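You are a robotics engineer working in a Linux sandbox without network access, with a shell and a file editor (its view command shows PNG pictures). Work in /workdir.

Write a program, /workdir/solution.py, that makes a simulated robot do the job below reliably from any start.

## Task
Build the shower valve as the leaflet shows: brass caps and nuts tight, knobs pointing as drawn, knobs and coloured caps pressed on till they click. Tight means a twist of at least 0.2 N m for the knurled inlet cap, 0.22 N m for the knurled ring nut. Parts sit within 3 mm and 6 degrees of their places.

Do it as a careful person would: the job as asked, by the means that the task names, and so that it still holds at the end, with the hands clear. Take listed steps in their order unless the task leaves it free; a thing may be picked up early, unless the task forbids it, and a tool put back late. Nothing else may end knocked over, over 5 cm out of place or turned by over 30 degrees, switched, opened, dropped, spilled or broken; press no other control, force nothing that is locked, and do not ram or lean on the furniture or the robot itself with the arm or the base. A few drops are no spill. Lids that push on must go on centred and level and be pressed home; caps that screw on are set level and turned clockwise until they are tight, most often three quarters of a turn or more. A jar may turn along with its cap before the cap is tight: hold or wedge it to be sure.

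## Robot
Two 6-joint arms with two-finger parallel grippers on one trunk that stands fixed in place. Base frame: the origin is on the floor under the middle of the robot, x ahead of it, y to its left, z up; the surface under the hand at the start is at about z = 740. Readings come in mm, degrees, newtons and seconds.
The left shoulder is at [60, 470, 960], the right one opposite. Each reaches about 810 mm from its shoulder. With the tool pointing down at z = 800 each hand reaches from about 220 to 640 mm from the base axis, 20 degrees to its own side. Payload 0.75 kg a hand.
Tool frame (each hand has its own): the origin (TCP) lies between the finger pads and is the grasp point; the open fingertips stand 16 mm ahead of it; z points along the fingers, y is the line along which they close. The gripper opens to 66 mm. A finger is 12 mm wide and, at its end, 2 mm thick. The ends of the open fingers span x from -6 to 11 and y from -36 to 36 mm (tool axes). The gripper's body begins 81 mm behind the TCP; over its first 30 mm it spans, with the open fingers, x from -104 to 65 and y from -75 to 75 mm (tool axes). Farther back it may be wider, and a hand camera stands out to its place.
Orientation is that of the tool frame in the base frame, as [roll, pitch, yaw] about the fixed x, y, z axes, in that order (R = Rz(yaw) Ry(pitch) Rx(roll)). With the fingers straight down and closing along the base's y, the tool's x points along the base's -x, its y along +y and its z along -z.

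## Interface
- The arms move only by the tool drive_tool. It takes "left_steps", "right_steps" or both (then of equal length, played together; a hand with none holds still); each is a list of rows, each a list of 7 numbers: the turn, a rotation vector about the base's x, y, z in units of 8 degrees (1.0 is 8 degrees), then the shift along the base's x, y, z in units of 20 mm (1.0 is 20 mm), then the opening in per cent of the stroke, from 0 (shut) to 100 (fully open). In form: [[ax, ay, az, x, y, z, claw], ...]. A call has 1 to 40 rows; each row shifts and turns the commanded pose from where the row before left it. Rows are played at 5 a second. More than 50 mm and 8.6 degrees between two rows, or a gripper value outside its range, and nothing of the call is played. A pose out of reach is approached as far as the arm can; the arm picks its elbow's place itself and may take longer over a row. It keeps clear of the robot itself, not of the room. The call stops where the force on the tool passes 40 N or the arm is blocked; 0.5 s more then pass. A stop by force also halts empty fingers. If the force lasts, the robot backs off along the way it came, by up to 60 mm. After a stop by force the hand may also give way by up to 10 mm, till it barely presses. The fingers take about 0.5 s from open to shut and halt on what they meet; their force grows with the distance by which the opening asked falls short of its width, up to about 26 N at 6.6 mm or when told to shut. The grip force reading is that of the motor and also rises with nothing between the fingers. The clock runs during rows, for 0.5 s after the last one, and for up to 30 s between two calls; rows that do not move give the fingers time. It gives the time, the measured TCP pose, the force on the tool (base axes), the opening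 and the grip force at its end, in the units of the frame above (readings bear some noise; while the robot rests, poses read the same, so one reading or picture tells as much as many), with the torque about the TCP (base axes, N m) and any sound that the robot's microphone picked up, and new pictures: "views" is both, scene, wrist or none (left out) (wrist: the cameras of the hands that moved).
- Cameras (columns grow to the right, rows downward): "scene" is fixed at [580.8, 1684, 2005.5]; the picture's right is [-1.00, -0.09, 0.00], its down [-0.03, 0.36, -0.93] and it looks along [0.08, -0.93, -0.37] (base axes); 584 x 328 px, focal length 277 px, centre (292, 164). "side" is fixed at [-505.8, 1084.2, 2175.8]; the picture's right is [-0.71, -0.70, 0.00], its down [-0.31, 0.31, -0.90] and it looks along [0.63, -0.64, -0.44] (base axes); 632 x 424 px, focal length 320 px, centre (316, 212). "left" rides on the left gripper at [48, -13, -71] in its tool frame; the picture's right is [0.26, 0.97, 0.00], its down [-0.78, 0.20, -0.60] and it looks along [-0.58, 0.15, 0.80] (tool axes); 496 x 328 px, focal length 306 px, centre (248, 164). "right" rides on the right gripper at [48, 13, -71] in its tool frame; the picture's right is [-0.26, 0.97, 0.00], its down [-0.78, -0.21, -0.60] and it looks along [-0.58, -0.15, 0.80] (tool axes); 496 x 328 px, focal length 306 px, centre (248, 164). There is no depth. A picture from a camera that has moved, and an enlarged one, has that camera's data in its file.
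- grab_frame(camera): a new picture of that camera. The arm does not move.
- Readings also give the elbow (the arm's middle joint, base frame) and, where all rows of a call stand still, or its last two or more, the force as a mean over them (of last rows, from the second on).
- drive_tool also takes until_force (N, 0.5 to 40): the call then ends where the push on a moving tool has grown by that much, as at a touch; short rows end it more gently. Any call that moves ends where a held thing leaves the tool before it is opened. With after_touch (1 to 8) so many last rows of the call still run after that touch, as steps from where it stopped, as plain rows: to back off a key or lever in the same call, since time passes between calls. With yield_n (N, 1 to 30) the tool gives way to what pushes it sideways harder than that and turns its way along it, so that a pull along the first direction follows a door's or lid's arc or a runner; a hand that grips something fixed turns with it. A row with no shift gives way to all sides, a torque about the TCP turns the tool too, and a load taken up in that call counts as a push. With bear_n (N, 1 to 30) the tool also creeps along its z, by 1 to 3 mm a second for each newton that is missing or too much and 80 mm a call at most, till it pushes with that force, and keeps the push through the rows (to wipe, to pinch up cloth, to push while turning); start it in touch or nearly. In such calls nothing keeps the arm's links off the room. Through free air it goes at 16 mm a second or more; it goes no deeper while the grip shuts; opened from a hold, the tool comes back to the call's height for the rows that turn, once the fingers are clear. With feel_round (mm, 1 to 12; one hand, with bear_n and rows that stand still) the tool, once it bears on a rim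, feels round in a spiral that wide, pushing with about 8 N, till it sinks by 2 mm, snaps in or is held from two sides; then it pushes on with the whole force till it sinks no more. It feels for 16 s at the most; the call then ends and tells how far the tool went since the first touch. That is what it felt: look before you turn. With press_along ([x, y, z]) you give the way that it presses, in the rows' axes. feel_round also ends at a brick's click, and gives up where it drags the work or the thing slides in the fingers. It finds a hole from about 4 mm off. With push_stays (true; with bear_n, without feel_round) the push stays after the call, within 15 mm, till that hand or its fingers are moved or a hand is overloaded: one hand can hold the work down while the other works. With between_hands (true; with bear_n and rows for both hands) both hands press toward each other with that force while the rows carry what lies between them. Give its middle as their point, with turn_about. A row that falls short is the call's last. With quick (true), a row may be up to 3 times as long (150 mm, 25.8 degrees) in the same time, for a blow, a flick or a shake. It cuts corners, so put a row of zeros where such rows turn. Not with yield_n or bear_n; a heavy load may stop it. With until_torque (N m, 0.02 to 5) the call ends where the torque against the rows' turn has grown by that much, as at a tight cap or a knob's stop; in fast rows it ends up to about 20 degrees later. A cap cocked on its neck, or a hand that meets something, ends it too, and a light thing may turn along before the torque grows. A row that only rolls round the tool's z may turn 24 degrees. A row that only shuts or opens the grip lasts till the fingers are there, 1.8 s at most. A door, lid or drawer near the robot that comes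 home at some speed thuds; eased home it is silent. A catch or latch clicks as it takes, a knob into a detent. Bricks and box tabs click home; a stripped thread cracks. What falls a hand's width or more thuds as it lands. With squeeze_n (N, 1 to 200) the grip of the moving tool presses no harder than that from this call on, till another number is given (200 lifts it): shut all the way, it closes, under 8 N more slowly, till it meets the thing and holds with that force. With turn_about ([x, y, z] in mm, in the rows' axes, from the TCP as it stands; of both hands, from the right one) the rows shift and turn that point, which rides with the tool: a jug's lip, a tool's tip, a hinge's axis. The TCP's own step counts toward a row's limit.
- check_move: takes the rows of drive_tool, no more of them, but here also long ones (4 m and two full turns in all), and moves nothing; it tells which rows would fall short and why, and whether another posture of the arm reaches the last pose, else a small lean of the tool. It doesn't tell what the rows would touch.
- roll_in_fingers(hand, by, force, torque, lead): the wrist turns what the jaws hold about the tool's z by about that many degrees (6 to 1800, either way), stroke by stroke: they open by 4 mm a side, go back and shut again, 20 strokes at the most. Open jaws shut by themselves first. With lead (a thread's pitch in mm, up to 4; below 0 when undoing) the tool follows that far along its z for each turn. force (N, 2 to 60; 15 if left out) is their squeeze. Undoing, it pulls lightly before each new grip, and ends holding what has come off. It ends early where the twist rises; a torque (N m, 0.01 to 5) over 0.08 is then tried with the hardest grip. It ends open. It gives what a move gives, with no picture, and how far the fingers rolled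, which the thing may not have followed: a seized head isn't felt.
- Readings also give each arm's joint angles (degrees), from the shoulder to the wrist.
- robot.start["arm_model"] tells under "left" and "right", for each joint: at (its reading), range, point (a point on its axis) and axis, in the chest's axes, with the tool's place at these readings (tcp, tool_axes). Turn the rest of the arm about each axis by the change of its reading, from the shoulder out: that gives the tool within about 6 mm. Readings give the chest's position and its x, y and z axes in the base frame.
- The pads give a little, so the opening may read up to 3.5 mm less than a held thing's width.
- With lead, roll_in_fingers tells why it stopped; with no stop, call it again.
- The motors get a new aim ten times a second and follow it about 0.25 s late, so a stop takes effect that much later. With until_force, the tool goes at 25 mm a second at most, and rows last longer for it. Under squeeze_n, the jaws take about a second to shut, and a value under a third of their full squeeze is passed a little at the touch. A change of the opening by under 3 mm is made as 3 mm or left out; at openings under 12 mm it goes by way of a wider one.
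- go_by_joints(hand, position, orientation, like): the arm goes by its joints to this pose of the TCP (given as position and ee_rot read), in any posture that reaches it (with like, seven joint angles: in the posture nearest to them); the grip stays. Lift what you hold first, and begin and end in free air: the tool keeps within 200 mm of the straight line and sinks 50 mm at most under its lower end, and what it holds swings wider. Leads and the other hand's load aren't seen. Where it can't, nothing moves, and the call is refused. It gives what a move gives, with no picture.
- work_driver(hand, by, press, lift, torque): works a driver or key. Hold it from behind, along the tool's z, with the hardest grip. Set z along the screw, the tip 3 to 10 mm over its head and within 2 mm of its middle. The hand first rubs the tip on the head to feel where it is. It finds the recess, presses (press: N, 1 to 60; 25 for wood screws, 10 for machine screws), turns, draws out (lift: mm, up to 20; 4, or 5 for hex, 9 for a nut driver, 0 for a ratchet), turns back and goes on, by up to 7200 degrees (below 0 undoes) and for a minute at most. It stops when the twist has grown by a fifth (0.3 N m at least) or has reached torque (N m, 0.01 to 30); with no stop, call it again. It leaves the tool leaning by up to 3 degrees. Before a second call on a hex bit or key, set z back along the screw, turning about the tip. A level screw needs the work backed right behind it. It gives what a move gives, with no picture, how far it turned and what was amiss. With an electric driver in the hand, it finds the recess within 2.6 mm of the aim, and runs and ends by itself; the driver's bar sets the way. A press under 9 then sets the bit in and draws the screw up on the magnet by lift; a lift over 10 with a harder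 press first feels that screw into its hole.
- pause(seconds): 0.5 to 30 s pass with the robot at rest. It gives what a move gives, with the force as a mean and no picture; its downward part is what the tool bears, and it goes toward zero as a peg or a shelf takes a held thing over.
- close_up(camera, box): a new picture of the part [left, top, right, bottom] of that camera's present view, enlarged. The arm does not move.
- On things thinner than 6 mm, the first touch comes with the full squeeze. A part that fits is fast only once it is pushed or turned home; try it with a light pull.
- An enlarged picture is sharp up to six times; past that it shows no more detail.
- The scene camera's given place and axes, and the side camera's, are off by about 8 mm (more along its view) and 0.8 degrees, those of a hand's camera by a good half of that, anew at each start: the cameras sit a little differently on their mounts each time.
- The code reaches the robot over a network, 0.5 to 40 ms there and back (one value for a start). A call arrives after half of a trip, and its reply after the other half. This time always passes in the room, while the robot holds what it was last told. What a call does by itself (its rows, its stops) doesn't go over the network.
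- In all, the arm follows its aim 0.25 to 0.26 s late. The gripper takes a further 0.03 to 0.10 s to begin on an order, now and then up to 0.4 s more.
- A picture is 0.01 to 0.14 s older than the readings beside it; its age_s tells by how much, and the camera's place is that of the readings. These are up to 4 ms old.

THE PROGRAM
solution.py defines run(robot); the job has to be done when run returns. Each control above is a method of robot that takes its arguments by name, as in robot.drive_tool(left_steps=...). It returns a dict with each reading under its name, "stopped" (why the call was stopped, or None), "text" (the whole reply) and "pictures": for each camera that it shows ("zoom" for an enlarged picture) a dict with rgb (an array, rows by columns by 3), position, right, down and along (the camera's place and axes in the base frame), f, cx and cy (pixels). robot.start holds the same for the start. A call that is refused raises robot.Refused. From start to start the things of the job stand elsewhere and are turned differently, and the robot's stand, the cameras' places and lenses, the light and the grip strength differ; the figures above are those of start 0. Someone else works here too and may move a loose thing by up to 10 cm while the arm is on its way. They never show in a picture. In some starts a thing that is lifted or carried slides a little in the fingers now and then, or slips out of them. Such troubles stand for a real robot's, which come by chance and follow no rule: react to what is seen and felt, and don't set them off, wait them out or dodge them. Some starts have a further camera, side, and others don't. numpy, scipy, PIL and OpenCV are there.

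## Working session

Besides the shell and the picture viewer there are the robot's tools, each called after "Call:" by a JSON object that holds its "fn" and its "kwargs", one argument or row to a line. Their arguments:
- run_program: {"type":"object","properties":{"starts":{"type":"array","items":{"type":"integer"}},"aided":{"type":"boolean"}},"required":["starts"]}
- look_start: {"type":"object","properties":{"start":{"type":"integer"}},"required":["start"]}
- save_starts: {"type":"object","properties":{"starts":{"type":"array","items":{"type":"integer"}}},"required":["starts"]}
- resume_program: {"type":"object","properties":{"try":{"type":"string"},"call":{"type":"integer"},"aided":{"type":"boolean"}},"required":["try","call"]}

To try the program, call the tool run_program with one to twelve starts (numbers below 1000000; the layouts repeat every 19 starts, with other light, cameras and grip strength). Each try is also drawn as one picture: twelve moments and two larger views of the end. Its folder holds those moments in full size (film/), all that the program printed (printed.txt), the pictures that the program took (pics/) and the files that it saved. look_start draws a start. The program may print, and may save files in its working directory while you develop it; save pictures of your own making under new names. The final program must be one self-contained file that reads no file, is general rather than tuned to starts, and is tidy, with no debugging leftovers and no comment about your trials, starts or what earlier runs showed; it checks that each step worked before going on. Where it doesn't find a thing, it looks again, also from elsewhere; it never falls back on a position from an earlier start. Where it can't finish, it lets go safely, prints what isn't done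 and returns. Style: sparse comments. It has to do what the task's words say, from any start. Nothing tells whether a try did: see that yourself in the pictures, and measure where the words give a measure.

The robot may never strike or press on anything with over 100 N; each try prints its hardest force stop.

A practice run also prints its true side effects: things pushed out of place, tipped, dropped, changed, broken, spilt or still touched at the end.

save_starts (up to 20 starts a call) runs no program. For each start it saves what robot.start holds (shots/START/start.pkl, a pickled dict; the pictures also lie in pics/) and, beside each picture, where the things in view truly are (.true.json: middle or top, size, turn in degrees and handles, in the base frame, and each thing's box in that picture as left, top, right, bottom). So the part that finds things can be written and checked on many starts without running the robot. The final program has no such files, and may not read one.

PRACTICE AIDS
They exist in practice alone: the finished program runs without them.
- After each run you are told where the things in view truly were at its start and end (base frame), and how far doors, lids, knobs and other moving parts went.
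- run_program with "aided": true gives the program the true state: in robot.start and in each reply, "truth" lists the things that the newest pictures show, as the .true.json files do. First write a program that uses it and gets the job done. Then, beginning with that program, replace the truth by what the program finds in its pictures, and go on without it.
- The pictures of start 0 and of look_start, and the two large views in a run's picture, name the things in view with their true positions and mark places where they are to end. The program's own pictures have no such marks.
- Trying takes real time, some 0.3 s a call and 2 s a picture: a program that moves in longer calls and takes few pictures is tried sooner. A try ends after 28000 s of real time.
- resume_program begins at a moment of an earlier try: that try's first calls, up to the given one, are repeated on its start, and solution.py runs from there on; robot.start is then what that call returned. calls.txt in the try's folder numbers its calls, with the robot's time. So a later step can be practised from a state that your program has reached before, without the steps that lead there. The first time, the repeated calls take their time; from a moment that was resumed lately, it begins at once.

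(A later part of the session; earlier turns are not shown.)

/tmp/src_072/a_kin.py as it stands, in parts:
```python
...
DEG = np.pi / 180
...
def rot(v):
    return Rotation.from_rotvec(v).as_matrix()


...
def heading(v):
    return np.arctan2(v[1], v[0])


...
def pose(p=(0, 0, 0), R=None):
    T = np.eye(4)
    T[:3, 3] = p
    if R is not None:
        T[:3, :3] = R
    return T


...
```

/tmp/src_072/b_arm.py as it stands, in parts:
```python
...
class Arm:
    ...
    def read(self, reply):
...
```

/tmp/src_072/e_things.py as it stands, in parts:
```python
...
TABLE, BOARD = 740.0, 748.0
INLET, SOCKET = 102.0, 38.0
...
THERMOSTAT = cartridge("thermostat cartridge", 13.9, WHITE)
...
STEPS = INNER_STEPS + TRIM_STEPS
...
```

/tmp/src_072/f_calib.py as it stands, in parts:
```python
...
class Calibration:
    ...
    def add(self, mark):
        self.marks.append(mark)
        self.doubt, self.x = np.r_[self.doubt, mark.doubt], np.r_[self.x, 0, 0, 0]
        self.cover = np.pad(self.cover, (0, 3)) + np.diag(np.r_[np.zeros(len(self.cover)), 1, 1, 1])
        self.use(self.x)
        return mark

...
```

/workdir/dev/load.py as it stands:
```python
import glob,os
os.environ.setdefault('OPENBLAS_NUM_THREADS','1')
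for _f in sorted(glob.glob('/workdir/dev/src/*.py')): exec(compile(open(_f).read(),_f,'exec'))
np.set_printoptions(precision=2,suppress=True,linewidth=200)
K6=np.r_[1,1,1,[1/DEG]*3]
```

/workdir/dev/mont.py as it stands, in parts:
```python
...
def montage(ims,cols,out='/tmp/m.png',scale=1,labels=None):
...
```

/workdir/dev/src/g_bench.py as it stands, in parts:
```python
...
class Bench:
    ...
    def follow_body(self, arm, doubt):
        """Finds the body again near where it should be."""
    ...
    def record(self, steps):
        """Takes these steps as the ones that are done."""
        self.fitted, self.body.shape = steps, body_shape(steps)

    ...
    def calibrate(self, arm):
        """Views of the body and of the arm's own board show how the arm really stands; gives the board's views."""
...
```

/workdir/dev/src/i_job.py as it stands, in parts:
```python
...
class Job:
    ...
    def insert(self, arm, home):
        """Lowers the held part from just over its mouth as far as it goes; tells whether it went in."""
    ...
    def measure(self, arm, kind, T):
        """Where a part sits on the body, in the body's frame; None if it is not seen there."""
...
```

View /tmp/m.png

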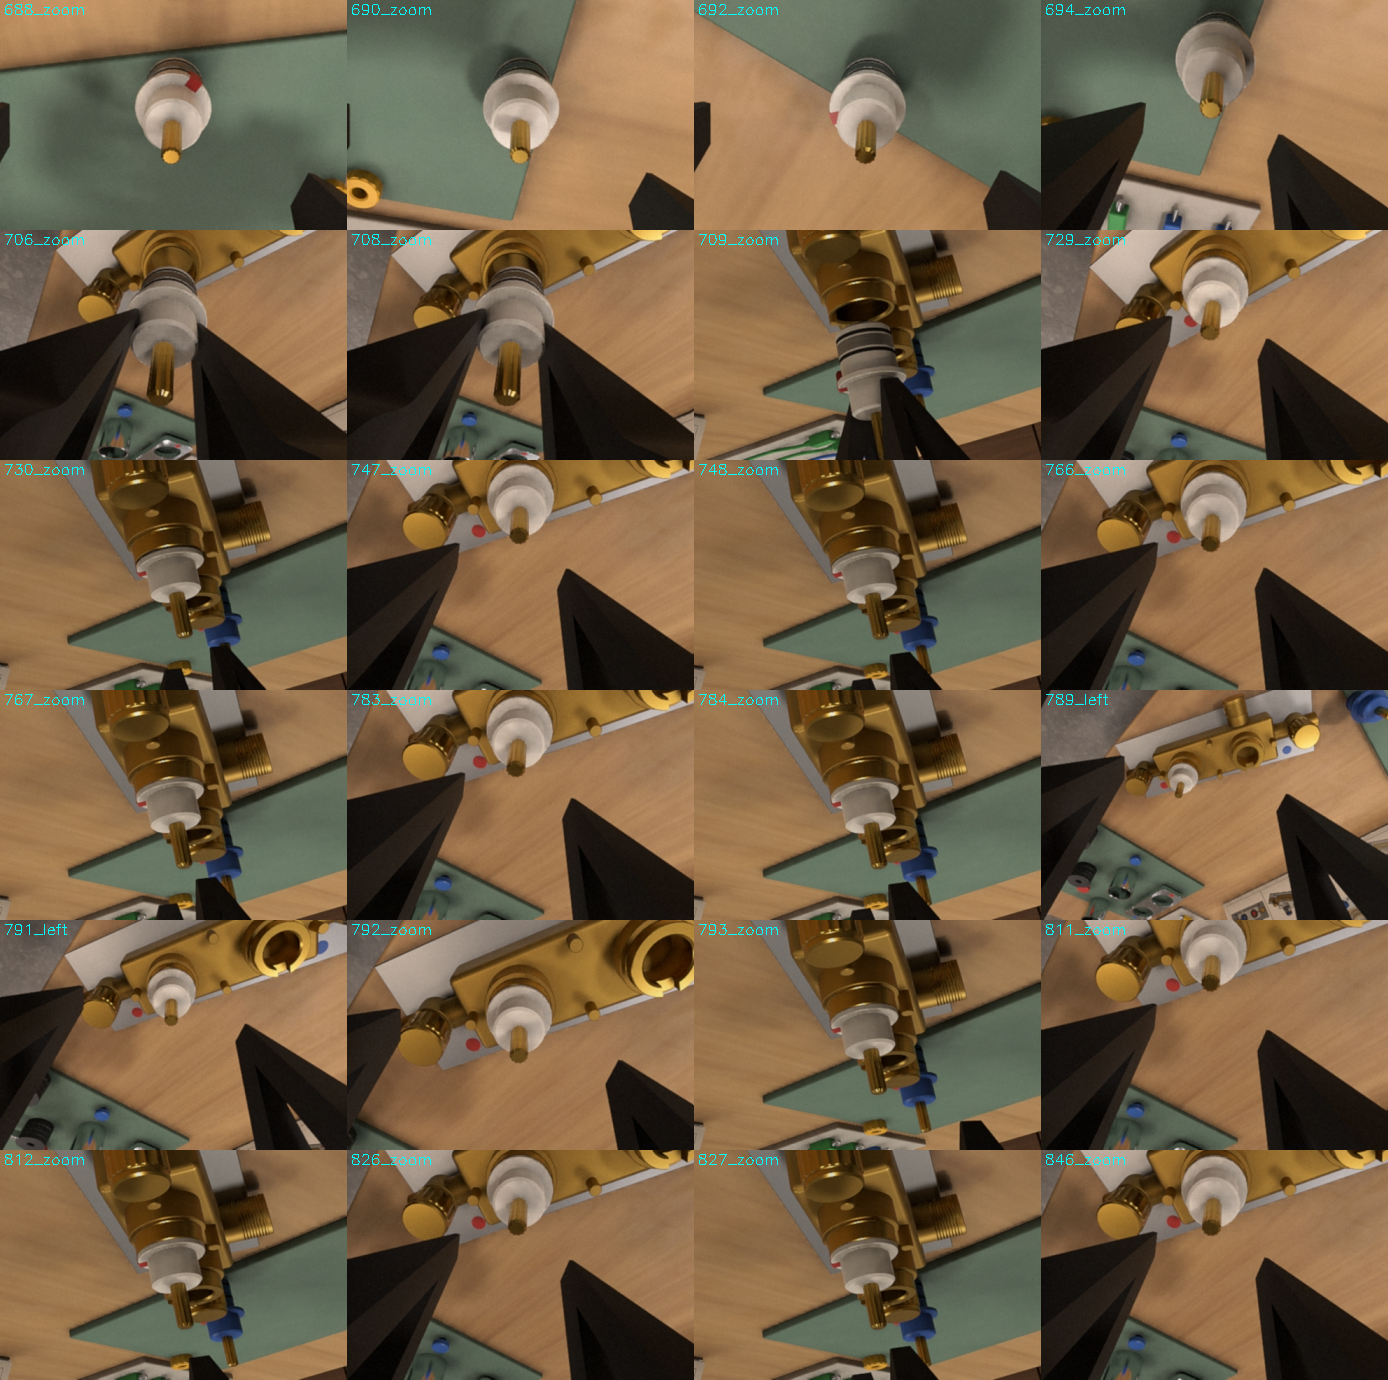

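```bash
cd /workdir/dev; cat stub.py | head -40; echo ------; cat harness.py | head -70; echo ------; cat t_209.py | head -70; echo ------; cat exp.py | head -40
```

```text
exec(open('/workdir/dev/exp.py').read())
def run(robot):
    play(robot)
------
exec(open('/workdir/dev/exp.py').read())
def revive(robot,number,fitted):
    """A Job for a resumed run that has no saved state."""
    global BODY_SHAPE
    now=robot.start;robot=RB[0]=Spy(robot)
    robot.start=pickle.load(open(f'/workdir/shots/{number}/start.pkl','rb'))
    job=Job(robot);b=job.bench
    for a in b.arms:a.read(now);a.lose_aim()
    BODY_SHAPE=body_shape(fitted);b.fitted=list(fitted)
    for a in b.arms[::-1]:a.park()
    b.take_stock();save_state('cal',job)
    return robot,job
------
def brief(r):
    print('   ', r.get('t'), r.get('right_position'), r.get('right_ee_rot'), r.get('right_force'), r.get('right_gripper_width'), r.get('stopped'), r.get('heard'))
    for t in r.get('truth') or []:
        if 'plate' in t['name']:
            print('      ', [v for k, v in t.items() if k in ('name', 'centre', 'yaw', 'tilt', 'foot_top_z')])
def run(robot):
    brief(robot.start)
    robot.grab_frame(camera='right')
    brief(robot.drive_tool(right_steps=[[0, 0, 0, 0, 0, 0.2, 100.0]] * 5, views='wrist'))
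------
exec(open('/workdir/dev/load.py').read());exec(open('/workdir/dev/hooks.py').read())
import traceback
def play(robot,path=None,last=16):
    robot=RB[0]=Spy(robot);job=load_state(path,robot) if path else Job(robot);b=job.bench
    try:
        if not path:
            b.take_stock()
            note('parts',len(b.parts),[(p.kind.name,round(p.tilt()/DEG)) for p in b.parts if p.tilt()>10*DEG]);save_state('cal',job)
        for step in STEPS[len(b.fitted):last]:
            job.persist(9,job.build,step);note('DONE',STEPS.index(step),step[0].name);save_state(f's{STEPS.index(step)}',job)
        if last==16:job.persist(4,job.review)
        job.withdraw(False)
    except Exception as e:
        note('FAILED',traceback.format_exc()[-900:])
    finally:
        print(len(b.fitted),'steps',round(robot.t),'s');dump(robot,b)
```

```bash
cd /workdir/dev; cat src/c_view.py; sed -n 1,282p src/d_shape.py | grep -v "^$" | sed -n 95,250p
```

```text
# ---------------------------------------------------------------- pictures

BRASS, WHITE, GREY, SLATE, DARK, RED, BLUE, GREEN, MAT, WOOD, CHROME = range(11)
SIZE = np.array([496, 328])


def soft(x):
    return 0.5 + 0.5 * np.tanh(x)


def sample(image, u):
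    u = np.clip(u - 0.5, -9, 999).astype(np.float32)
    return cv2.remap(image, u, None, cv2.INTER_LINEAR, borderMode=cv2.BORDER_REPLICATE)


def finger_edges(width):
    """The outline of both fingers in the tool frame, as pairs of points."""
    edges = np.array([[(-1.3, 0, 16), (-16.1, 4.1, -24)], [(-1.3, 0, 16), (8.3, 0, 16)],
                      [(8.3, 2.4, 16), (16.45, 19.5, -24)]]) + width / 2 * Y
    return np.array([edges, edges * (1, -1, 1)])


class View:
    """A picture of a hand camera, with the maps that models are scored on."""

    def __init__(self, picture, arm):
        self.rgb, self.f = picture["rgb"], picture["f"]
        self.centre = np.array([picture["cx"], picture["cy"]], float)
        self.arm, self.q, self.width = arm, arm.q.copy(), arm.width
        self.cache, self.fix = {}, np.eye(4)

    def pose(self):
        return self.fix @ self.arm.tool(self.q) @ self.arm.mount

    def pixels(self, P):
        return self.centre + self.f * P[..., :2] / np.maximum(P[..., 2:], 5)

    def project(self, P):
        return self.pixels(apply(inv(self.pose()), P))

    def cached(self, key, make):
        if key not in self.cache:
            self.cache[key] = make()
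        return self.cache[key]

    def clear(self):
        """1 where neither a finger nor the picture's border is in the way."""
        def make():
            mask = np.zeros(SIZE[::-1], np.uint8)
            mask[2:-2, 2:-2] = 1
            for edges, side in zip(finger_edges(self.width), (1, -1)):
                far = edges[:, 0] + 1.45 * (edges[:, 1] - edges[:, 0])
                P = np.vstack([edges[:, 0], far, far[0] + 70 * side * Y, edges[2, 1] + 45 * side * Y])
                hull = cv2.convexHull(self.pixels(apply(inv(self.arm.mount), P)).astype(np.int32))
                cv2.fillConvexPoly(mask, hull, 0)
                cv2.polylines(mask, [hull], True, 0, int(self.f / 60) + 3)
            return mask
        return self.cached("clear", make)

    def shows(self, u):
        return sample(self.clear(), np.atleast_2d(u)[None])[0] > 0

    def lab(self):
        def make():
            lab = cv2.cvtColor(self.rgb.astype(np.float32) / 255, cv2.COLOR_RGB2Lab)
            return cv2.GaussianBlur(lab, (0, 0), 0.8)
        return self.cached("lab", make)

    def tones(self):
        """Redness, blueness and lightness, as logarithms."""
        red, green, blue = np.log(cv2.GaussianBlur(self.rgb.astype(np.float32), (0, 0), 0.7) + 8).transpose(2, 0, 1)
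        return np.dstack([red - green, blue - green, green])

    def cast(self):
        """How far the camera's colours are off, from a view of a green board on the wooden table."""
        tones = self.tones()[::2, ::2].reshape(-1, 3) - (-0.09, -0.21, 4.8)
        steps = np.arange(-0.61, 0.8, 0.02)
        counts = cv2.GaussianBlur(np.histogram2d(tones[:, 0], tones[:, 1], (steps, steps))[0], (0, 0), 1.5)
        both = counts[15:46, 15:46] * counts[33:64, 6:37]
        mat = 0.02 * (np.array(np.unravel_index(both.argmax(), both.shape)) - 15)
        return np.median(tones[norm(tones[:, :2] - mat, axis=1) < 0.08], axis=0)

    def colours(self):
        """For each material, how much each pixel speaks for it (up to 100) or against it."""
        def make():
            a, b, light = np.float32(self.tones() - self.arm.cast).transpose(2, 0, 1)
            lit = soft((light - 4.15) * 6)
            red, blue = soft((a - 0.62) * 8) * soft((b + 0.35) * 8), soft((b - 0.17) * 10)
            green = soft((-a - 0.13) * 20) * soft((-a - b - 0.47) * 12) * lit
            neutral = soft((b + 0.23) * 14) * soft((a + 0.03) * 20) * (1 - red) * (1 - blue)
            slate = soft((a + b + 0.18) * 14) * soft((b + 0.29) * 15) * soft((4.8 - light) * 6) * (1 - red) * (1 - blue)
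            brass = soft((-b - 0.62) * 8)
            glare = soft((light + self.arm.cast[2] - 5.42) * 15)
            mat = soft((0.05 - a) * 15) * soft((b + 0.45) * 10) * (1 - blue) * (1 - green) * lit
            wood = soft((a - b - 0.42) * 15)
            white = np.maximum(np.maximum(neutral, 0.45 * mat) * lit, soft((light - 5.2) * 12) * soft((b + 0.25) * 14))
            likes = [np.maximum(brass, 0.6 * glare), white, np.maximum(neutral, 0.6 * glare), slate,
                     (1 - lit) * (1 - brass) * (1 - red) * (1 - blue), red, blue, green, mat, wood, 0 * a + 0.5]
            return np.int8((np.array(likes) * 200 - 100) * self.clear())
        return self.cached("colours", make)

    def redness(self):
        """Above zero where a pixel is red or pink."""
        def make():
            a, b, _ = np.float32(self.tones() - self.arm.cast).transpose(2, 0, 1)
            return np.clip((a + 1.5 * np.minimum(b + 0.22, 0) - 0.3) / 0.35, -0.5, 1) * self.clear()
        return self.cached("redness", make)

    def ridges(self, blur):
        """Thin edges spread by a blur, with their direction as two harmonics."""
        def thin():
            gx, gy = cv2.Sobel(self.lab(), -1, 1, 0) / 8, cv2.Sobel(self.lab(), -1, 0, 1) / 8
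            xx, xy, yy = (gx * gx).sum(2), (gx * gy).sum(2), (gy * gy).sum(2)
            a = np.arctan2(2 * xy, xx - yy)
            m = np.sqrt(0.5 * (xx + yy + np.hypot(xx - yy, 2 * xy)))
            v, u = np.indices(m.shape, dtype=np.float32)
            c, s = np.cos(a / 2), np.sin(a / 2)
            crest = (m >= cv2.remap(m, u + c, v + s, 1)) & (m >= cv2.remap(m, u - c, v - s, 1))
            e = crest * np.clip((m - 0.8) / 2.5, 0, 1) * self.clear()
            return np.dstack([e * np.cos(a), e * np.sin(a), e * np.cos(2 * a), e * np.sin(2 * a)])

        def make():
            m = cv2.GaussianBlur(self.cached("thin", thin), (0, 0), blur) * (2.8 * blur)
            return m / np.maximum(1, norm(m[..., 2:], axis=2, keepdims=True))
        return self.cached(blur, make)

    def snap(self, P, along, reach):
        """The picture's edges next to model points: places, normals and weights."""
        u = self.pixels(P)
        t = unit(self.pixels(P + 0.01 * along) - u)
        n = t[:, ::-1] * (1, -1)
        s = np.arange(-reach - 1.5, reach + 1.51, 0.5)
        across = u[:, None] + n[:, None] * s[:, None]
        strip = sum(sample(self.lab(), across + k * t[:, None]) for k in (-1.5, 0, 1.5)) / 3
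        g, s = norm(strip[:, 4:] - strip[:, :-4], axis=2), s[3:-3]
        crest = (g[:, 1:-1] >= g[:, 2:]) & (g[:, 1:-1] >= g[:, :-2])
        merit = np.minimum(g[:, 1:-1], 20) * crest * np.exp(-0.5 * (s / (0.6 * reach)) ** 2)
        i, k = np.arange(len(u)), merit.argmax(1)
        a, b, c = g[i, k], g[i, k + 1], g[i, k + 2]
        shift = s[k] + np.clip(0.25 * (a - c) / np.minimum(a - 2 * b + c, -1e-6), -0.3, 0.3)
        weight = np.clip((b - 2) / 6, 0, 1) * (merit.max(1) > 0) * self.shows(u)
        return shift, n, weight
class Sight:
    """What a view should show of a shape near a pose; scores many such poses at once."""
    def __init__(self, shape, view, T, n=120, others=()):
        self.view, self.camera = view, inv(view.pose())
        eye = view.pose()[:3, 3]
        edges = shape.outline(apply(inv(T), eye))
        points, materials, areas = shape.skin(apply(inv(T), eye))
        areas = areas * np.where(np.isin(materials, (RED, BLUE, GREEN)) & (shape.materials[0] != materials), 4, 1)
        for other, U in others:
            local = inv(U) @ T
            edges = edges[~other.hidden(apply(local, edges[:, :3]), apply(inv(U), eye), -0.3)]
            areas = areas * ~other.hidden(apply(local, points), apply(inv(U), eye), -0.3)
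        self.all_edges = edges
        self.area = min(areas.sum(), 12 * len(edges) * shape.spacing)
        i = thinned(areas + 1e-9, n)
        self.points, self.materials = np.float32(points[i]), materials[i]
        self.scale = view.f / norm(eye - apply(T, shape.middle))
        self.stands_out = shape.stands_out
        weights = np.ones(len(edges))
        if self.stands_out is not None:
            across = swing(Z, apply(inv(T), eye) - shape.middle)
            ways = ring(0, 0, 0, 1, 20)[:, :3] @ across.T
            reach = ((shape.edges[:, :3] - shape.middle) @ ways.T).max(0) + 3.5
            self.points = np.float32(np.vstack([self.points, shape.middle + ways * reach[:, None]]))
            self.materials = np.r_[self.materials, np.full(20, self.stands_out)]
            cells = np.floor(edges[:, :3] @ across[:, :2] / (1.3 * shape.spacing)) @ (1, 1000)
            _, cell, crowd = np.unique(cells, return_inverse=True, return_counts=True)
            weights = 1.3 / crowd[cell]
        self.length = weights.sum() * shape.spacing
        self.edges = np.float32(edges[thinned(weights, n)] if len(edges) else shape.edges)
    def score(self, poses, blur):
        """Agreement of colours and of edges, each from -1 to 1; the blur is in mm."""
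        view = self.view
        M = np.float32(self.camera @ poses)
        R, t = M[:, :3, :3].transpose(0, 2, 1), M[:, None, :3, 3]
        u = np.clip(view.pixels(self.points @ R + t), 0, SIZE - 1).astype(int)
        likes = view.colours()[self.materials, u[..., 1], u[..., 0]] / 100
        if self.stands_out is None:
            colour = likes.mean(1)
        else:
            colour = likes[:, :-20].mean(1) - np.maximum(likes[:, -20:], 0).mean(1)
        P, along = self.edges[:, :3] @ R + t, self.edges[:, 3:] @ R
        tx, ty = (along[..., k] * P[..., 2] - P[..., k] * along[..., 2] for k in (0, 1))
        size = tx * tx + ty * ty + 1e-9
        c, s = (ty * ty - tx * tx) / size, -2 * tx * ty / size
        u = view.pixels(P)
        m = sample(view.ridges(int(2 ** np.clip(np.round(np.log2(blur * self.scale)), 0, 3))), u)
        edge = 0.6 * (m[..., 0] * c + m[..., 1] * s) + 0.4 * (m[..., 2] * (c * c - s * s) + m[..., 3] * 2 * c * s)
        return colour, (edge * ((u > 0) & (u < SIZE)).all(2)).mean(1)
def merit(sights, poses, blur):
    """Evidence for each pose, as an area in square millimetres a view."""
    total = 0
    for sight in sights:
        colour, edge = sight.score(poses, blur)
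        total = total + colour * sight.area + edge * sight.length * 5
    return total / len(sights)
def nudged(T, d, pivot):
    R = rot(d[:, 3:])
    poses = np.tile(np.eye(4), (len(d), 1, 1))
    poses[:, :3, :3] = R @ T[:3, :3]
    poses[:, :3, 3] = pivot + d[:, :3] + R @ (T[:3, 3] - pivot)
    return poses
def hunt(shape, views, T, cover, blurs, others=(), n=160):
    """Cross-entropy search round a pose; cover is the covariance of the search."""
    rng = np.random.default_rng(0)
    leash, gone = np.linalg.inv(cover + 1e-10 * np.eye(6)), np.zeros(6)
    for i, blur in enumerate(blurs):
        if i % 3 == 0:
            sights = [Sight(shape, view, T, others=others) for view in views]
        d = rng.normal(size=(n, 6)) @ np.linalg.cholesky(cover + 1e-10 * np.eye(6)).T
        d[0] = 0
        pivot = apply(T, shape.middle)
        scores = merit(sights, nudged(T, d, pivot), blur)
        astray = np.maximum((((gone + d) @ leash) * (gone + d)).sum(1) - 16, 0)
        best = d[np.argsort(astray * 0.01 * sights[0].area - scores)[:n // 10]]
        gone = gone + best.mean(0)
        cover = 0.25 * cover + 0.75 * best.T @ best / len(best)
        T = nudged(T, best.mean(0)[None], pivot)[0]
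    return T, scores.max()
def edge_terms(view, edges, T, reach):
    """Normal equations for a nudge of T that lays model edges on the picture's."""
    camera = view.pose()
    M = inv(camera) @ T
    P = apply(M, edges[:, :3])
    keep = view.shows(view.pixels(P)) if len(P) else []
    if sum(keep) < 6:
        return np.zeros((6, 6)), np.zeros(6), 0, 0
    P, edges = P[keep], edges[keep]
    reach = float(np.clip(reach * view.f / np.median(P[:, 2]), 1.5, 14))
    shift, n, weight = view.snap(P, edges[:, 3:] @ M[:3, :3].T, reach)
    g = (np.c_[n, -(n * P[:, :2]).sum(1) / P[:, 2]] * view.f / P[:, 2:]) @ camera[:3, :3].T
    A = np.c_[g, np.cross(edges[:, :3] @ T[:3, :3].T, g)]
    sigma = max(0.55, reach / 3)
    weight = weight / (1 + (shift / sigma) ** 2) ** 1.5
    W = weight / sigma ** 2 / 4
    return A.T @ (A * W[:, None]), A.T @ (W * shift), weight.sum(), len(P)
def align(shape, views, T, reaches, prior, cover, others=()):
    """Fits the edges; gives the pose, its information and the share of edges that were met."""
    belief = np.linalg.inv(cover)
    for i, reach in enumerate(reaches):
        if i % 3 == 0:
            outlines = [Sight(shape, view, T, 1, others).all_edges for view in views]
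        H, g, met, count = map(sum, zip(*(edge_terms(v, e, T, reach) for v, e in zip(views, outlines))))
        T = nudge(T, np.linalg.solve(H + belief, g + belief @ gap(prior, T)))
    return T, H, met / max(count, 12)
def locate(shape, views, T, cover, others=(), reach=2.5):
    """Searches round a pose and then fits the edges; gives the pose and the share of edges met."""
    rough, _ = hunt(shape, views, T, cover, np.geomspace(reach, 0.4, 9), others, 150)
    fits = [align(shape, views, U, (1, 0.8, 0.6, 0.5, 0.4), T, cover, others) for U in (rough, T)]
    return max(fits, key=lambda fit: fit[2])[::2]
def variances(mm, degrees):
    return np.diag(np.r_[np.ones(3) * mm, np.ones(3) * degrees * DEG] ** 2)
def grid(box, step):
    x, y = np.meshgrid(np.arange(box[0], box[1] + 1, step), np.arange(box[2], box[3] + 1, step))
    return np.c_[x.ravel(), y.ravel()]
def sweep(shape, views, box, step, yaws, z, blur, n=90):
    """Scores an upright shape all over a box (x0, x1, y0, y1): the poses and their merits."""
    places = grid(box, step)
    poses, scores = [], []
    for yaw in yaws:
        T = pose((*places.mean(0), z), rot(yaw * Z))
        poses.append(np.tile(T, (len(places), 1, 1)))
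        poses[-1][:, :2, 3] = places
        scores.append(merit([Sight(shape, view, T, n) for view in views], poses[-1], blur))
    return np.concatenate(poses), np.concatenate(scores)
def attitudes(tilts):
    """Turns that tilt an upright thing by these angles, toward all sides."""
    turns = []
    for tilt in np.array(tilts) * DEG:
        n = int(14 * np.sin(tilt)) + 1
        turns += [rot(tilt * np.array([np.cos(a), np.sin(a), 0])) for a in np.arange(n) * 2 * np.pi / n]
    return turns
def lowest(shape, T):
    return (shape.points @ T[2, :3]).min() + T[2, 3]
def best_spin(shape, views, T):
    """Turns a keyed thing about its axis to where its key, button or lever shows."""
    for spins, blur in ((np.arange(0, 360, 20), 1.3), ([0], 0.6)):
        options = np.array([[T @ spun((a + b) * DEG) for b in np.linspace(-8, 8, 5) * blur / 1.3] for a in spins])
        scores = [merit([Sight(shape, view, poses[2], 900) for view in views], poses, blur) for poses in options]
        T = options.reshape(-1, 4, 4)[np.argmax(scores)]
    return T
```

```bash
cd /workdir/dev; python - <<'E'
import cv2,glob,os,sys
sys.path.insert(0,'.')
from mont import montage
r='/workdir/runs/074_start235/pics/'
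fs=sorted((int(os.path.basename(f).split('_')[0]),f) for f in glob.glob(r+'*.png'))
names=['709','730','748','784']+[str(fs[-1][0])]
ims=[]
for n in names:
    f=glob.glob(r+n+'_*.png')[0];im=cv2.imread(f)[...,::-1]
    ims.append(cv2.resize(im[70:270,140:360],None,fx=2.1,fy=2.1,interpolation=cv2.INTER_CUBIC))
f=fs[-2][1];im=cv2.imread(f)[...,::-1];ims.append(cv2.resize(im[0:200,140:360],None,fx=2.1,fy=2.1,interpolation=cv2.INTER_CUBIC))
montage(ims,3,scale=1,labels=names+['last hand'])
E
awk '$1>=668 && $1<=745' ../runs/074_start235/calls.txt | tr '\n' ';' | sed 's/drive_tool/d/g; s/ s / /g'; ls ../runs/074_start235/pics/ | sort -n | tail -4; cat ../runs/074_start235/pics/748_zoom.json; cat hooks.py | head -60
```

```text
668 888.3 d;669 889.8 d;670 891.3 d;671 892.8 d;672 894.3 d;673 895.8 d;674 897.4 d;675 898.9 d;676 900.2 d;677 901.0 d;678 902.8 d;679 904.9 d;680 904.9 close_up;681 904.9 close_up;682 906.9 d;683 907.8 d;684 909.5 d;685 910.3 d;686 911.0 d;687 911.7 d;688 912.4 d;689 913.7 d;690 915.0 d;691 916.4 d;692 917.7 d;693 919.0 d;694 919.9 d;695 921.8 d;696 922.7 d;697 922.7 close_up;698 922.7 close_up;699 924.2 d;700 925.1 d;701 926.8 d;702 927.5 d;703 928.2 d;704 928.9 d;705 929.7 d;706 931.0 d;707 932.3 d;708 933.6 d;709 934.9 d;710 936.2 d;711 937.6 d;712 939.0 d;713 939.7 d;714 941.6 d;715 942.5 d;716 942.5 close_up;717 942.5 close_up;718 944.0 d;719 944.9 d;720 946.6 d;721 947.3 d;722 948.0 d;723 949.3 d;724 950.6 d;725 952.0 d;726 953.3 d;727 954.6 d;728 955.9 d;729 956.8 d;730 958.8 d;731 959.7 d;732 959.7 close_up;733 959.7 close_up;734 961.1 d;735 962.4 d;736 963.9 d;737 965.5 d;738 965.5 grab_frame;739 967.2 d;740 967.2 grab_frame;741 967.3 close_up;742 967.3 close_up;743 969.4 d;744 970.5 d;745 972.0 d;1257_zoom.json
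1257_zoom.png
1258_zoom.json
1258_zoom.png
{"position": [133.3, -342.1, 945.0], "right": [-0.6866, 0.7154, 0.1291], "down": [0.4259, 0.252, 0.869], "along": [0.5892, 0.6516, -0.4777], "f": 1091.0, "cx": 80.1, "cy": 41.3, "age_s": 0.016}# dev-only logging
import pickle,time
KEYS=('stopped','text','t','truth','pictures');MOVES=[];D=[];TR={};TAG=['']
class Spy:
    def __init__(s,robot):
        s._r=robot;s.start=robot.start;s.Refused=robot.Refused;s.calls=0;s.t=0;s.note(robot.start)
    def note(s,r):
        s.t=r.get('t',s.t)
        for t in r.get('truth') or []:TR[(t['name'],tuple(t['centre']))]=t
    def __getattr__(s,n):
        f=getattr(s._r,n)
        def g(**k):
            r=f(**k);s.calls+=1;s.note(r);s.last=r
            for key in r:
                if key=='heard':note('HEARD',r[key])
            if r.get('stopped'):note('STOP',n,r['stopped'][:110])
            if n not in('grab_frame','close_up'):MOVES.append((s.calls,{a:b for a,b in r.items() if a.startswith(('left_','right_')) and 'elbow' not in a and a.split('_')[0]+'_steps' in k}))
            return r
        return g
_pic=Arm.picture
def _picture(self,point=None,span=None):
    q=self.q;v=_pic(self,point,span);dq=norm(gap(self.tool(),self.tool(q))[:3]);v.index=len(D)
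    D.append(dict(h=self.hand,q=v.q,w=v.width,pic=dict(rgb=cv2.imencode('.png',v.rgb)[1],f=v.f,cx=v.centre[0],cy=v.centre[1]),tag=TAG[0],T=v.pose(),t=self.robot.t));return v
Arm.picture=_picture
def dump(robot,bench,**k):
    c=bench.calibration
    pickle.dump(dict(start=robot.start,D=D,moves=MOVES,truth=list(TR.values()),cal=(c.x*c.doubt)[:42],body=bench.body and bench.body.T,boards=[b.T for b in bench.boards],**k),open('log.pkl','wb'))
LOG=open('log.txt','w');RB=[None];NS=[0]
def note(*a):
    print(f'[{RB[0].calls} t{RB[0].t:.0f}]' if RB[0] else '',*[round(x,2) if isinstance(x,float) else x for x in a],file=LOG,flush=True)
def show(v,items,more=[]):
    img=v.rgb.copy()
    for k,(shape,T) in enumerate(items):
        E=Sight(shape,v,T,1,[o for j,o in enumerate(items) if j!=k]+more).all_edges
        for p in v.project(apply(T,E[:,:3]))-.5:
            if abs(p).max()<3000:cv2.circle(img,tuple(int(x) for x in np.round(p*8)),6,((0,255,255),(255,0,255))[k%2],-1,cv2.LINE_AA,3)
    cv2.imwrite(f'show_{v.index:03d}.jpg',img[...,::-1]);note('show',v.index)
import types
def save_state(name,job):
    rb=job.bench.robot
    class P(pickle.Pickler):
        def persistent_id(s,o):
            if o is rb:return 'robot'
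            if isinstance(o,(Kind,Shape)):
                for n,g in globals().items():
                    if g is o:return n
                    if isinstance(g,Kind) and g.shape is o:return n+'.shape'
            if isinstance(o,type) and o.__name__ in globals() and globals()[o.__name__] is o:return o.__name__
    P(open(f'state_{name}.pkl','wb')).dump((job,rb.start,rb.calls,TR));note('STATE',name,'call',rb.calls)
def load_state(path,rb):
    class U(pickle.Unpickler):
        def persistent_load(s,n):return rb if n=='robot' else eval(n)
    job,start,calls,tr=U(open(path,'rb')).load();TR.update(tr)
    for a in job.bench.arms:a.read(rb.start);a.__dict__.setdefault('load',np.zeros(6))
    rb.start=start;rb.calls=calls
    return job
KINDS=dict(check=CHECK,inlet=INLET_CAP,thermostat=THERMOSTAT,flow=FLOW,nut=NUT,stop=STOP,sleeve=SLEEVE,plate=PLATE,temperature=TEMPERATURE,lever=LEVER)
def kind_of(t):
    if 'size' not in t:return None
    if 'index' in t['name']:return RED_CAP if t['size'][0]>23 else BLUE_CAP
```

View /tmp/m.png

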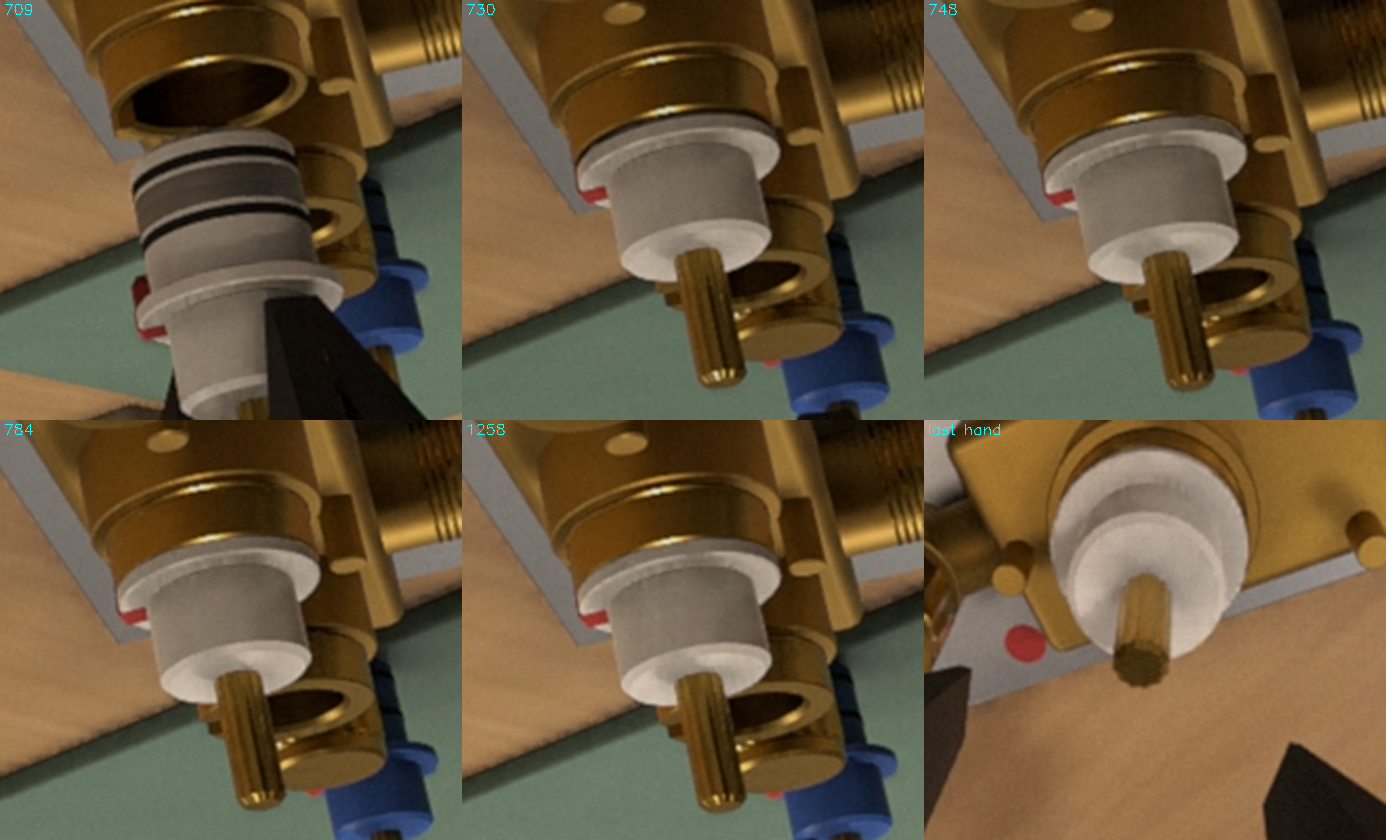

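Call:
{"fn": "save_starts", "kwargs": {
  "starts": [235,237]
}}

```text
shots/235: start.pkl, pics/000_scene.true.json, pics/000_right.true.json, pics/000_left.true.json
shots/237: start.pkl, pics/000_scene.true.json, pics/000_right.true.json, pics/000_left.true.json
```

```bash
cd /workdir/dev; cat load.py; grep -n "def find_key" -A42 src/*.py | cut -d- -f3- | cut -c1-170; cat build.py
```

```text
import glob,os
os.environ.setdefault('OPENBLAS_NUM_THREADS','1')
for _f in sorted(glob.glob('/workdir/dev/src/*.py')): exec(compile(open(_f).read(),_f,'exec'))
np.set_printoptions(precision=2,suppress=True,linewidth=200)
K6=np.r_[1,1,1,[1/DEG]*3]
src/ee_search.py:133:def find_key(kind, views, T, others, known=0):
    """Turns a cartridge about its axis till its key covers the red in the views; also gives the red area.

    known: the weight of the present turn, as such an area."""
    key = Shape(boxes=kind.shape.boxes, lines=kind.shape.lines, spacing=0.4)

    def red_area(U):
        total = 0
        for view in views:
            eye = view.pose()[:3, 3]
            P, _, areas = key.skin(apply(inv(U), eye))
            P = apply(U, P)
            for shape, V in [(kind.plain, U), *others]:
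                areas = areas * ~shape.hidden(apply(inv(V), P), apply(inv(V), eye), 0.02)
            total += areas @ sample(view.redness(), view.project(P)[None])[0]
        return total

    if not known:
        T = max((T @ spun(a * DEG) for a in range(0, 360, 6)), key=red_area)
    spins = np.arange(-12, 12.1, 0.5) * DEG
    areas = np.array([red_area(T @ spun(a)) for a in spins])
    area = areas.max()
    if area < 3:
        return T, 0
    return T @ spun(np.average(spins, weights=np.maximum(areas - 0.75 * area, 0)) * area / (area + known)), area


def face_up(views, T):
    """Whether the cover plate shows one of its coloured dots."""
    return any(sample(np.float32(view.colours()[colour]), view.project(apply(T, [[(x, y, z)]]))) > 0
               for x, y, z, *_, colour in PLATE.shape.tubes for view in views)


def examine(kind, views, near, floor, others):
    """A loose part's exact pose from close views, and the share of the evidence that it has."""
    T = recognise(kind, views, near if kind is PLATE else near @ pose(kind.heart), floor, ANYHOW, others, 4)
    T = align(kind.shape, views, T, (1, 0.7, 0.5), T, variances(2, 3), others)[0]
    if kind is SLEEVE and T[2, 2] < 0:
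        T = T @ pose(2 * kind.shape.middle, DOWN)
    share = evidence(kind, views, T, others)[1]
    if T[2, 2] > 0.85:
        U = flat(T @ pose(kind.height * Z)) @ pose(-kind.height * Z)
        U = locate(kind.shape, views, U, variances(1.5, (0.05, 0.05, 2)), others, 1.5)[0]
# strips the dev-only statements and writes one file
import ast,glob,sys,re,builtins
src=''.join(open(f).read() for f in sorted(glob.glob('/workdir/dev/src/*.py')));lines=src.split('\n');drop=set()
def dev(n):
    t=ast.unparse(n)
    if isinstance(n,ast.FunctionDef):return n.name=='note'
    if isinstance(n,ast.For):return all(dev(b) for b in n.body)
    if isinstance(n,(ast.Expr,ast.Assign)):return bool(re.match(r'(note\(|show\(|self\.note\(|log\.|log = |text = |self\.guesses|\(?part\.score)',t))
for n in ast.walk(ast.parse(src)):
    if isinstance(n,ast.stmt) and dev(n):drop|=set(range(n.lineno-1,n.end_lineno))
out='\n'.join(l for i,l in enumerate(lines) if i not in drop)
out=re.sub(r'\n{3,}(?=    |# ---)','\n\n',out);out=re.sub(r'\n{4,}','\n\n\n',out);out=re.sub(r'(\n    [^\n]*\n)\n(# ---)',r'\1\n\n\2',out).rstrip()+'\n'
tree=ast.parse(out);open(sys.argv[1] if len(sys.argv)>1 else '/workdir/solution.py','w').write(out)
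loads={n.id for n in ast.walk(tree) if isinstance(n,ast.Name) and isinstance(n.ctx,ast.Load)}|{n.attr for n in ast.walk(tree) if isinstance(n,ast.Attribute) and isinstance(n.ctx,ast.Load)}
stores={n.id for n in ast.walk(tree) if isinstance(n,ast.Name) and isinstance(n.ctx,ast.Store)}|{n.name for n in ast.walk(tree) if isinstance(n,(ast.FunctionDef,ast.ClassDef,ast.ExceptHandler))}|{n.arg for n in ast.walk(tree) if isinstance(n,ast.arg)}|{a.asname or a.name for n in ast.walk(tree) if isinstance(n,(ast.Import,ast.ImportFrom)) for a in n.names}
attrs={n.attr for n in ast.walk(tree) if isinstance(n,ast.Attribute) and isinstance(n.ctx,ast.Store)}
print(len(out.split('\n')),'lines; unused',sorted(map(str,(stores|attrs)-loads-{'_','run','__init__'})),'undefined',{n.id for n in ast.walk(tree) if isinstance(n,ast.Name)}-stores-set(dir(builtins)),'long',sum(len(l)>120 for l in out.split('\n')))
for f in ast.walk(tree):
    if isinstance(f,ast.FunctionDef):
        N=[n for n in ast.walk(f) if isinstance(n,ast.Name)];u=({n.id for n in N if isinstance(n.ctx,ast.Store)}|{a.arg for a in f.args.args})-{n.id for n in N if isinstance(n.ctx,ast.Load)}-{'_','self'}
        if u:print(f.name,u)
```

```bash
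cd /workdir/dev; cat > offline.py <<'E'
# offline.py: replays a tidy run's pictures through the dev sources (calibration + single measurements)
exec(open('/workdir/dev/load.py').read())
import pickle,json,copy,sys
def note(*a):
    if LOUD[0]:print('   ',*[round(x,2) if isinstance(x,float) else x for x in a])
LOUD=[False]
def show(*a,**k):pass
def truth_near(*a):return ''
def pictures(run):
    return [f for c,f in sorted((int(os.path.basename(f).split('_')[0]),f) for f in glob.glob(f'/workdir/runs/{run}/pics/*.png')) if c>0]
def read_picture(f):
    p=json.load(open(f[:-4]+'.json'));p['rgb']=np.ascontiguousarray(cv2.imread(f)[...,::-1]);return p
class Replay:
    Refused=Exception
    def __init__(s,run,number):
        s.start=pickle.load(open(f'/workdir/shots/{number}/start.pkl','rb'));s.files=pictures(run);s.i=0;s.last={k:v for k,v in s.start.items() if k!='pictures'};s.last['stopped']=None
    def goto(s,n):s.i=[int(os.path.basename(f).split('_')[0]) for f in s.files].index(n)
    def drive_tool(s,**k):
        r=dict(s.last)
        for h in('left','right'):
            for row in k.get(h+'_steps',[]):
                R=Rotation.from_rotvec(np.array(row[:3])*8*DEG)*Rotation.from_euler('xyz',r[h+'_ee_rot'],degrees=True)
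                r[h+'_ee_rot']=R.as_euler('xyz',degrees=True);r[h+'_position']=np.add(r[h+'_position'],np.array(row[3:6])*20);r[h+'_gripper_width']=row[6]*0.66
        s.last=r;return r
    def take(s,name):
        f=s.files[s.i];s.i+=1;assert name in f,(name,f);return {'pictures':{name:read_picture(f)}}
    def grab_frame(s,camera):return s.take(camera)
    def close_up(s,camera,box):return s.take('zoom')
def stock(run,number):
    robot=Replay(run,number);job=Job(robot);b=job.bench
    for a in b.arms:a.travel=lambda *a,**k:None
    for a in b.arms:b.calibrate(a)
    return robot,job
E
cat > o235.py <<'E'
exec(open('/workdir/dev/offline.py').read())
robot,job=stock('074_start235',235);b=job.bench;L=b.arms[0];print(robot.i,b.body.T[:3,3],heading(b.body.T[:,0])/DEG)
b.record(STEPS[:4]);LOUD[0]=True
b.body.T=pose((346,-1,TABLE),rot(64*DEG*Z))
robot.goto(789);b.follow_body(L,6);print(b.body.T[:3,3],heading(b.body.T[:,0])/DEG)
kind,at=THERMOSTAT,-SOCKET
for seq in ((729,747,766,783),(792,811,826,846),(855,873,889,903)):
    F=None
    for n in seq:
        robot.goto(n);L.width=66 if n in(792,855) else 45
        T=b.body.T@(pose((at,0,kind.start)) if F is None else pose((at,0,kind.seat),F[:3,:3]))
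        print(n);G=job.measure(L,kind,T);F=F if G is None else G
E
OPENBLAS_NUM_THREADS=1 timeout 500 python o235.py 2>&1 | tail -50
```

```text
32 [436.19 -57.01 740.  ] -36.231899330931846
    follow [ 2.43 -1.39 -0.5   0.11 -0.22  0.14] 0.46
[348.43  -2.39 740.  ] 64.13744336077899
729
    body [-0.38 -0.27 -0.21  0.06 -0.11  0.1 ] 0.46 [ 0.6   0.12 -0.05] 0.42
    MEASURE thermostat cartridge [-38.01  -0.04  35.48] 0.31 4.02 0.46 [0.65 0.7  0.64 0.6 ] 
747
    body [ 0.01  0.11 -0.23  0.07 -0.06 -0.1 ] 0.44 [ 0.59  0.11 -0.04] 0.44
    MEASURE thermostat cartridge [-38.25  -0.07  34.59] 0.63 5.83 0.45 [0.62 0.73 0.64 0.61] 
766
    body [ 0.    0.2  -0.26  0.05 -0.05 -0.06] 0.43 [ 0.57 -0.1   0.03] 0.44
    MEASURE thermostat cartridge [-38.17  -0.05  34.26] 0.35 6.36 0.45 [0.62 0.71 0.64 0.59] 
783
    body [ 0.02 -0.03 -0.1   0.04 -0.06  0.04] 0.43 [ 0.56 -0.02 -0.12] 0.45
    MEASURE thermostat cartridge [-38.25  -0.07  34.36] 0.38 6.11 0.43 [0.64 0.71 0.62 0.58] 
792
    body [ 0.3  -0.22 -0.47  0.04 -0.08 -0.04] 0.4 [0.28 0.19 0.25] 0.44
    MEASURE thermostat cartridge [-38.04  -0.09  34.24] 0.52 3.99 0.42 [0.64 0.68 0.63 0.59] 
811
    body [-0.38  0.23 -0.24  0.04  0.    0.03] 0.48 [ 0.61 -0.38  0.08] 0.44
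    MEASURE thermostat cartridge [-38.33  -0.03  34.56] 0.46 5.67 0.48 [0.57 0.61 0.62 0.64] 
826
    body [-0.07  0.18 -0.22  0.02 -0.05  0.02] 0.42 [ 0.85 -0.26  0.01] 0.46
    MEASURE thermostat cartridge [-38.35  -0.13  34.42] 0.31 6.1 0.45 [0.63 0.73 0.62 0.59] 
846
    body [-0.02 -0.33 -0.23  0.07 -0.06  0.01] 0.45 [0.86 0.1  0.18] 0.45
    MEASURE thermostat cartridge [-38.07  -0.06  34.28] 0.52 5.88 0.45 [0.64 0.72 0.62 0.59] 
855
    body [ 0.34  0.02 -0.56  0.05 -0.07 -0.01] 0.4 [0.53 0.05 0.46] 0.43
    MEASURE thermostat cartridge [-38.07  -0.04  34.42] 0.49 4.11 0.4 [0.64 0.67 0.63 0.59] 
873
    body [-0.11  0.08 -0.25  0.04 -0.05 -0.03] 0.41 [ 0.57 -0.18  0.11] 0.45
    MEASURE thermostat cartridge [-38.28  -0.06  34.51] 0.42 5.77 0.45 [0.63 0.72 0.61 0.61] 
889
    body [-0.12  0.11 -0.26  0.05 -0.06 -0.  ] 0.4 [ 0.75 -0.09  0.14] 0.45
    MEASURE thermostat cartridge [-38.23  -0.06  34.37] 0.42 5.88 0.43 [0.64 0.71 0.61 0.6 ] 
903
    body [-0.22  0.06 -0.2   0.07 -0.09  0.02] 0.43 [ 0.97 -0.21  0.1 ] 0.44
    MEASURE thermostat cartridge [-38.19  -0.16  34.38] 0.32 5.5 0.45 [0.63 0.74 0.63 0.6 ] 
```

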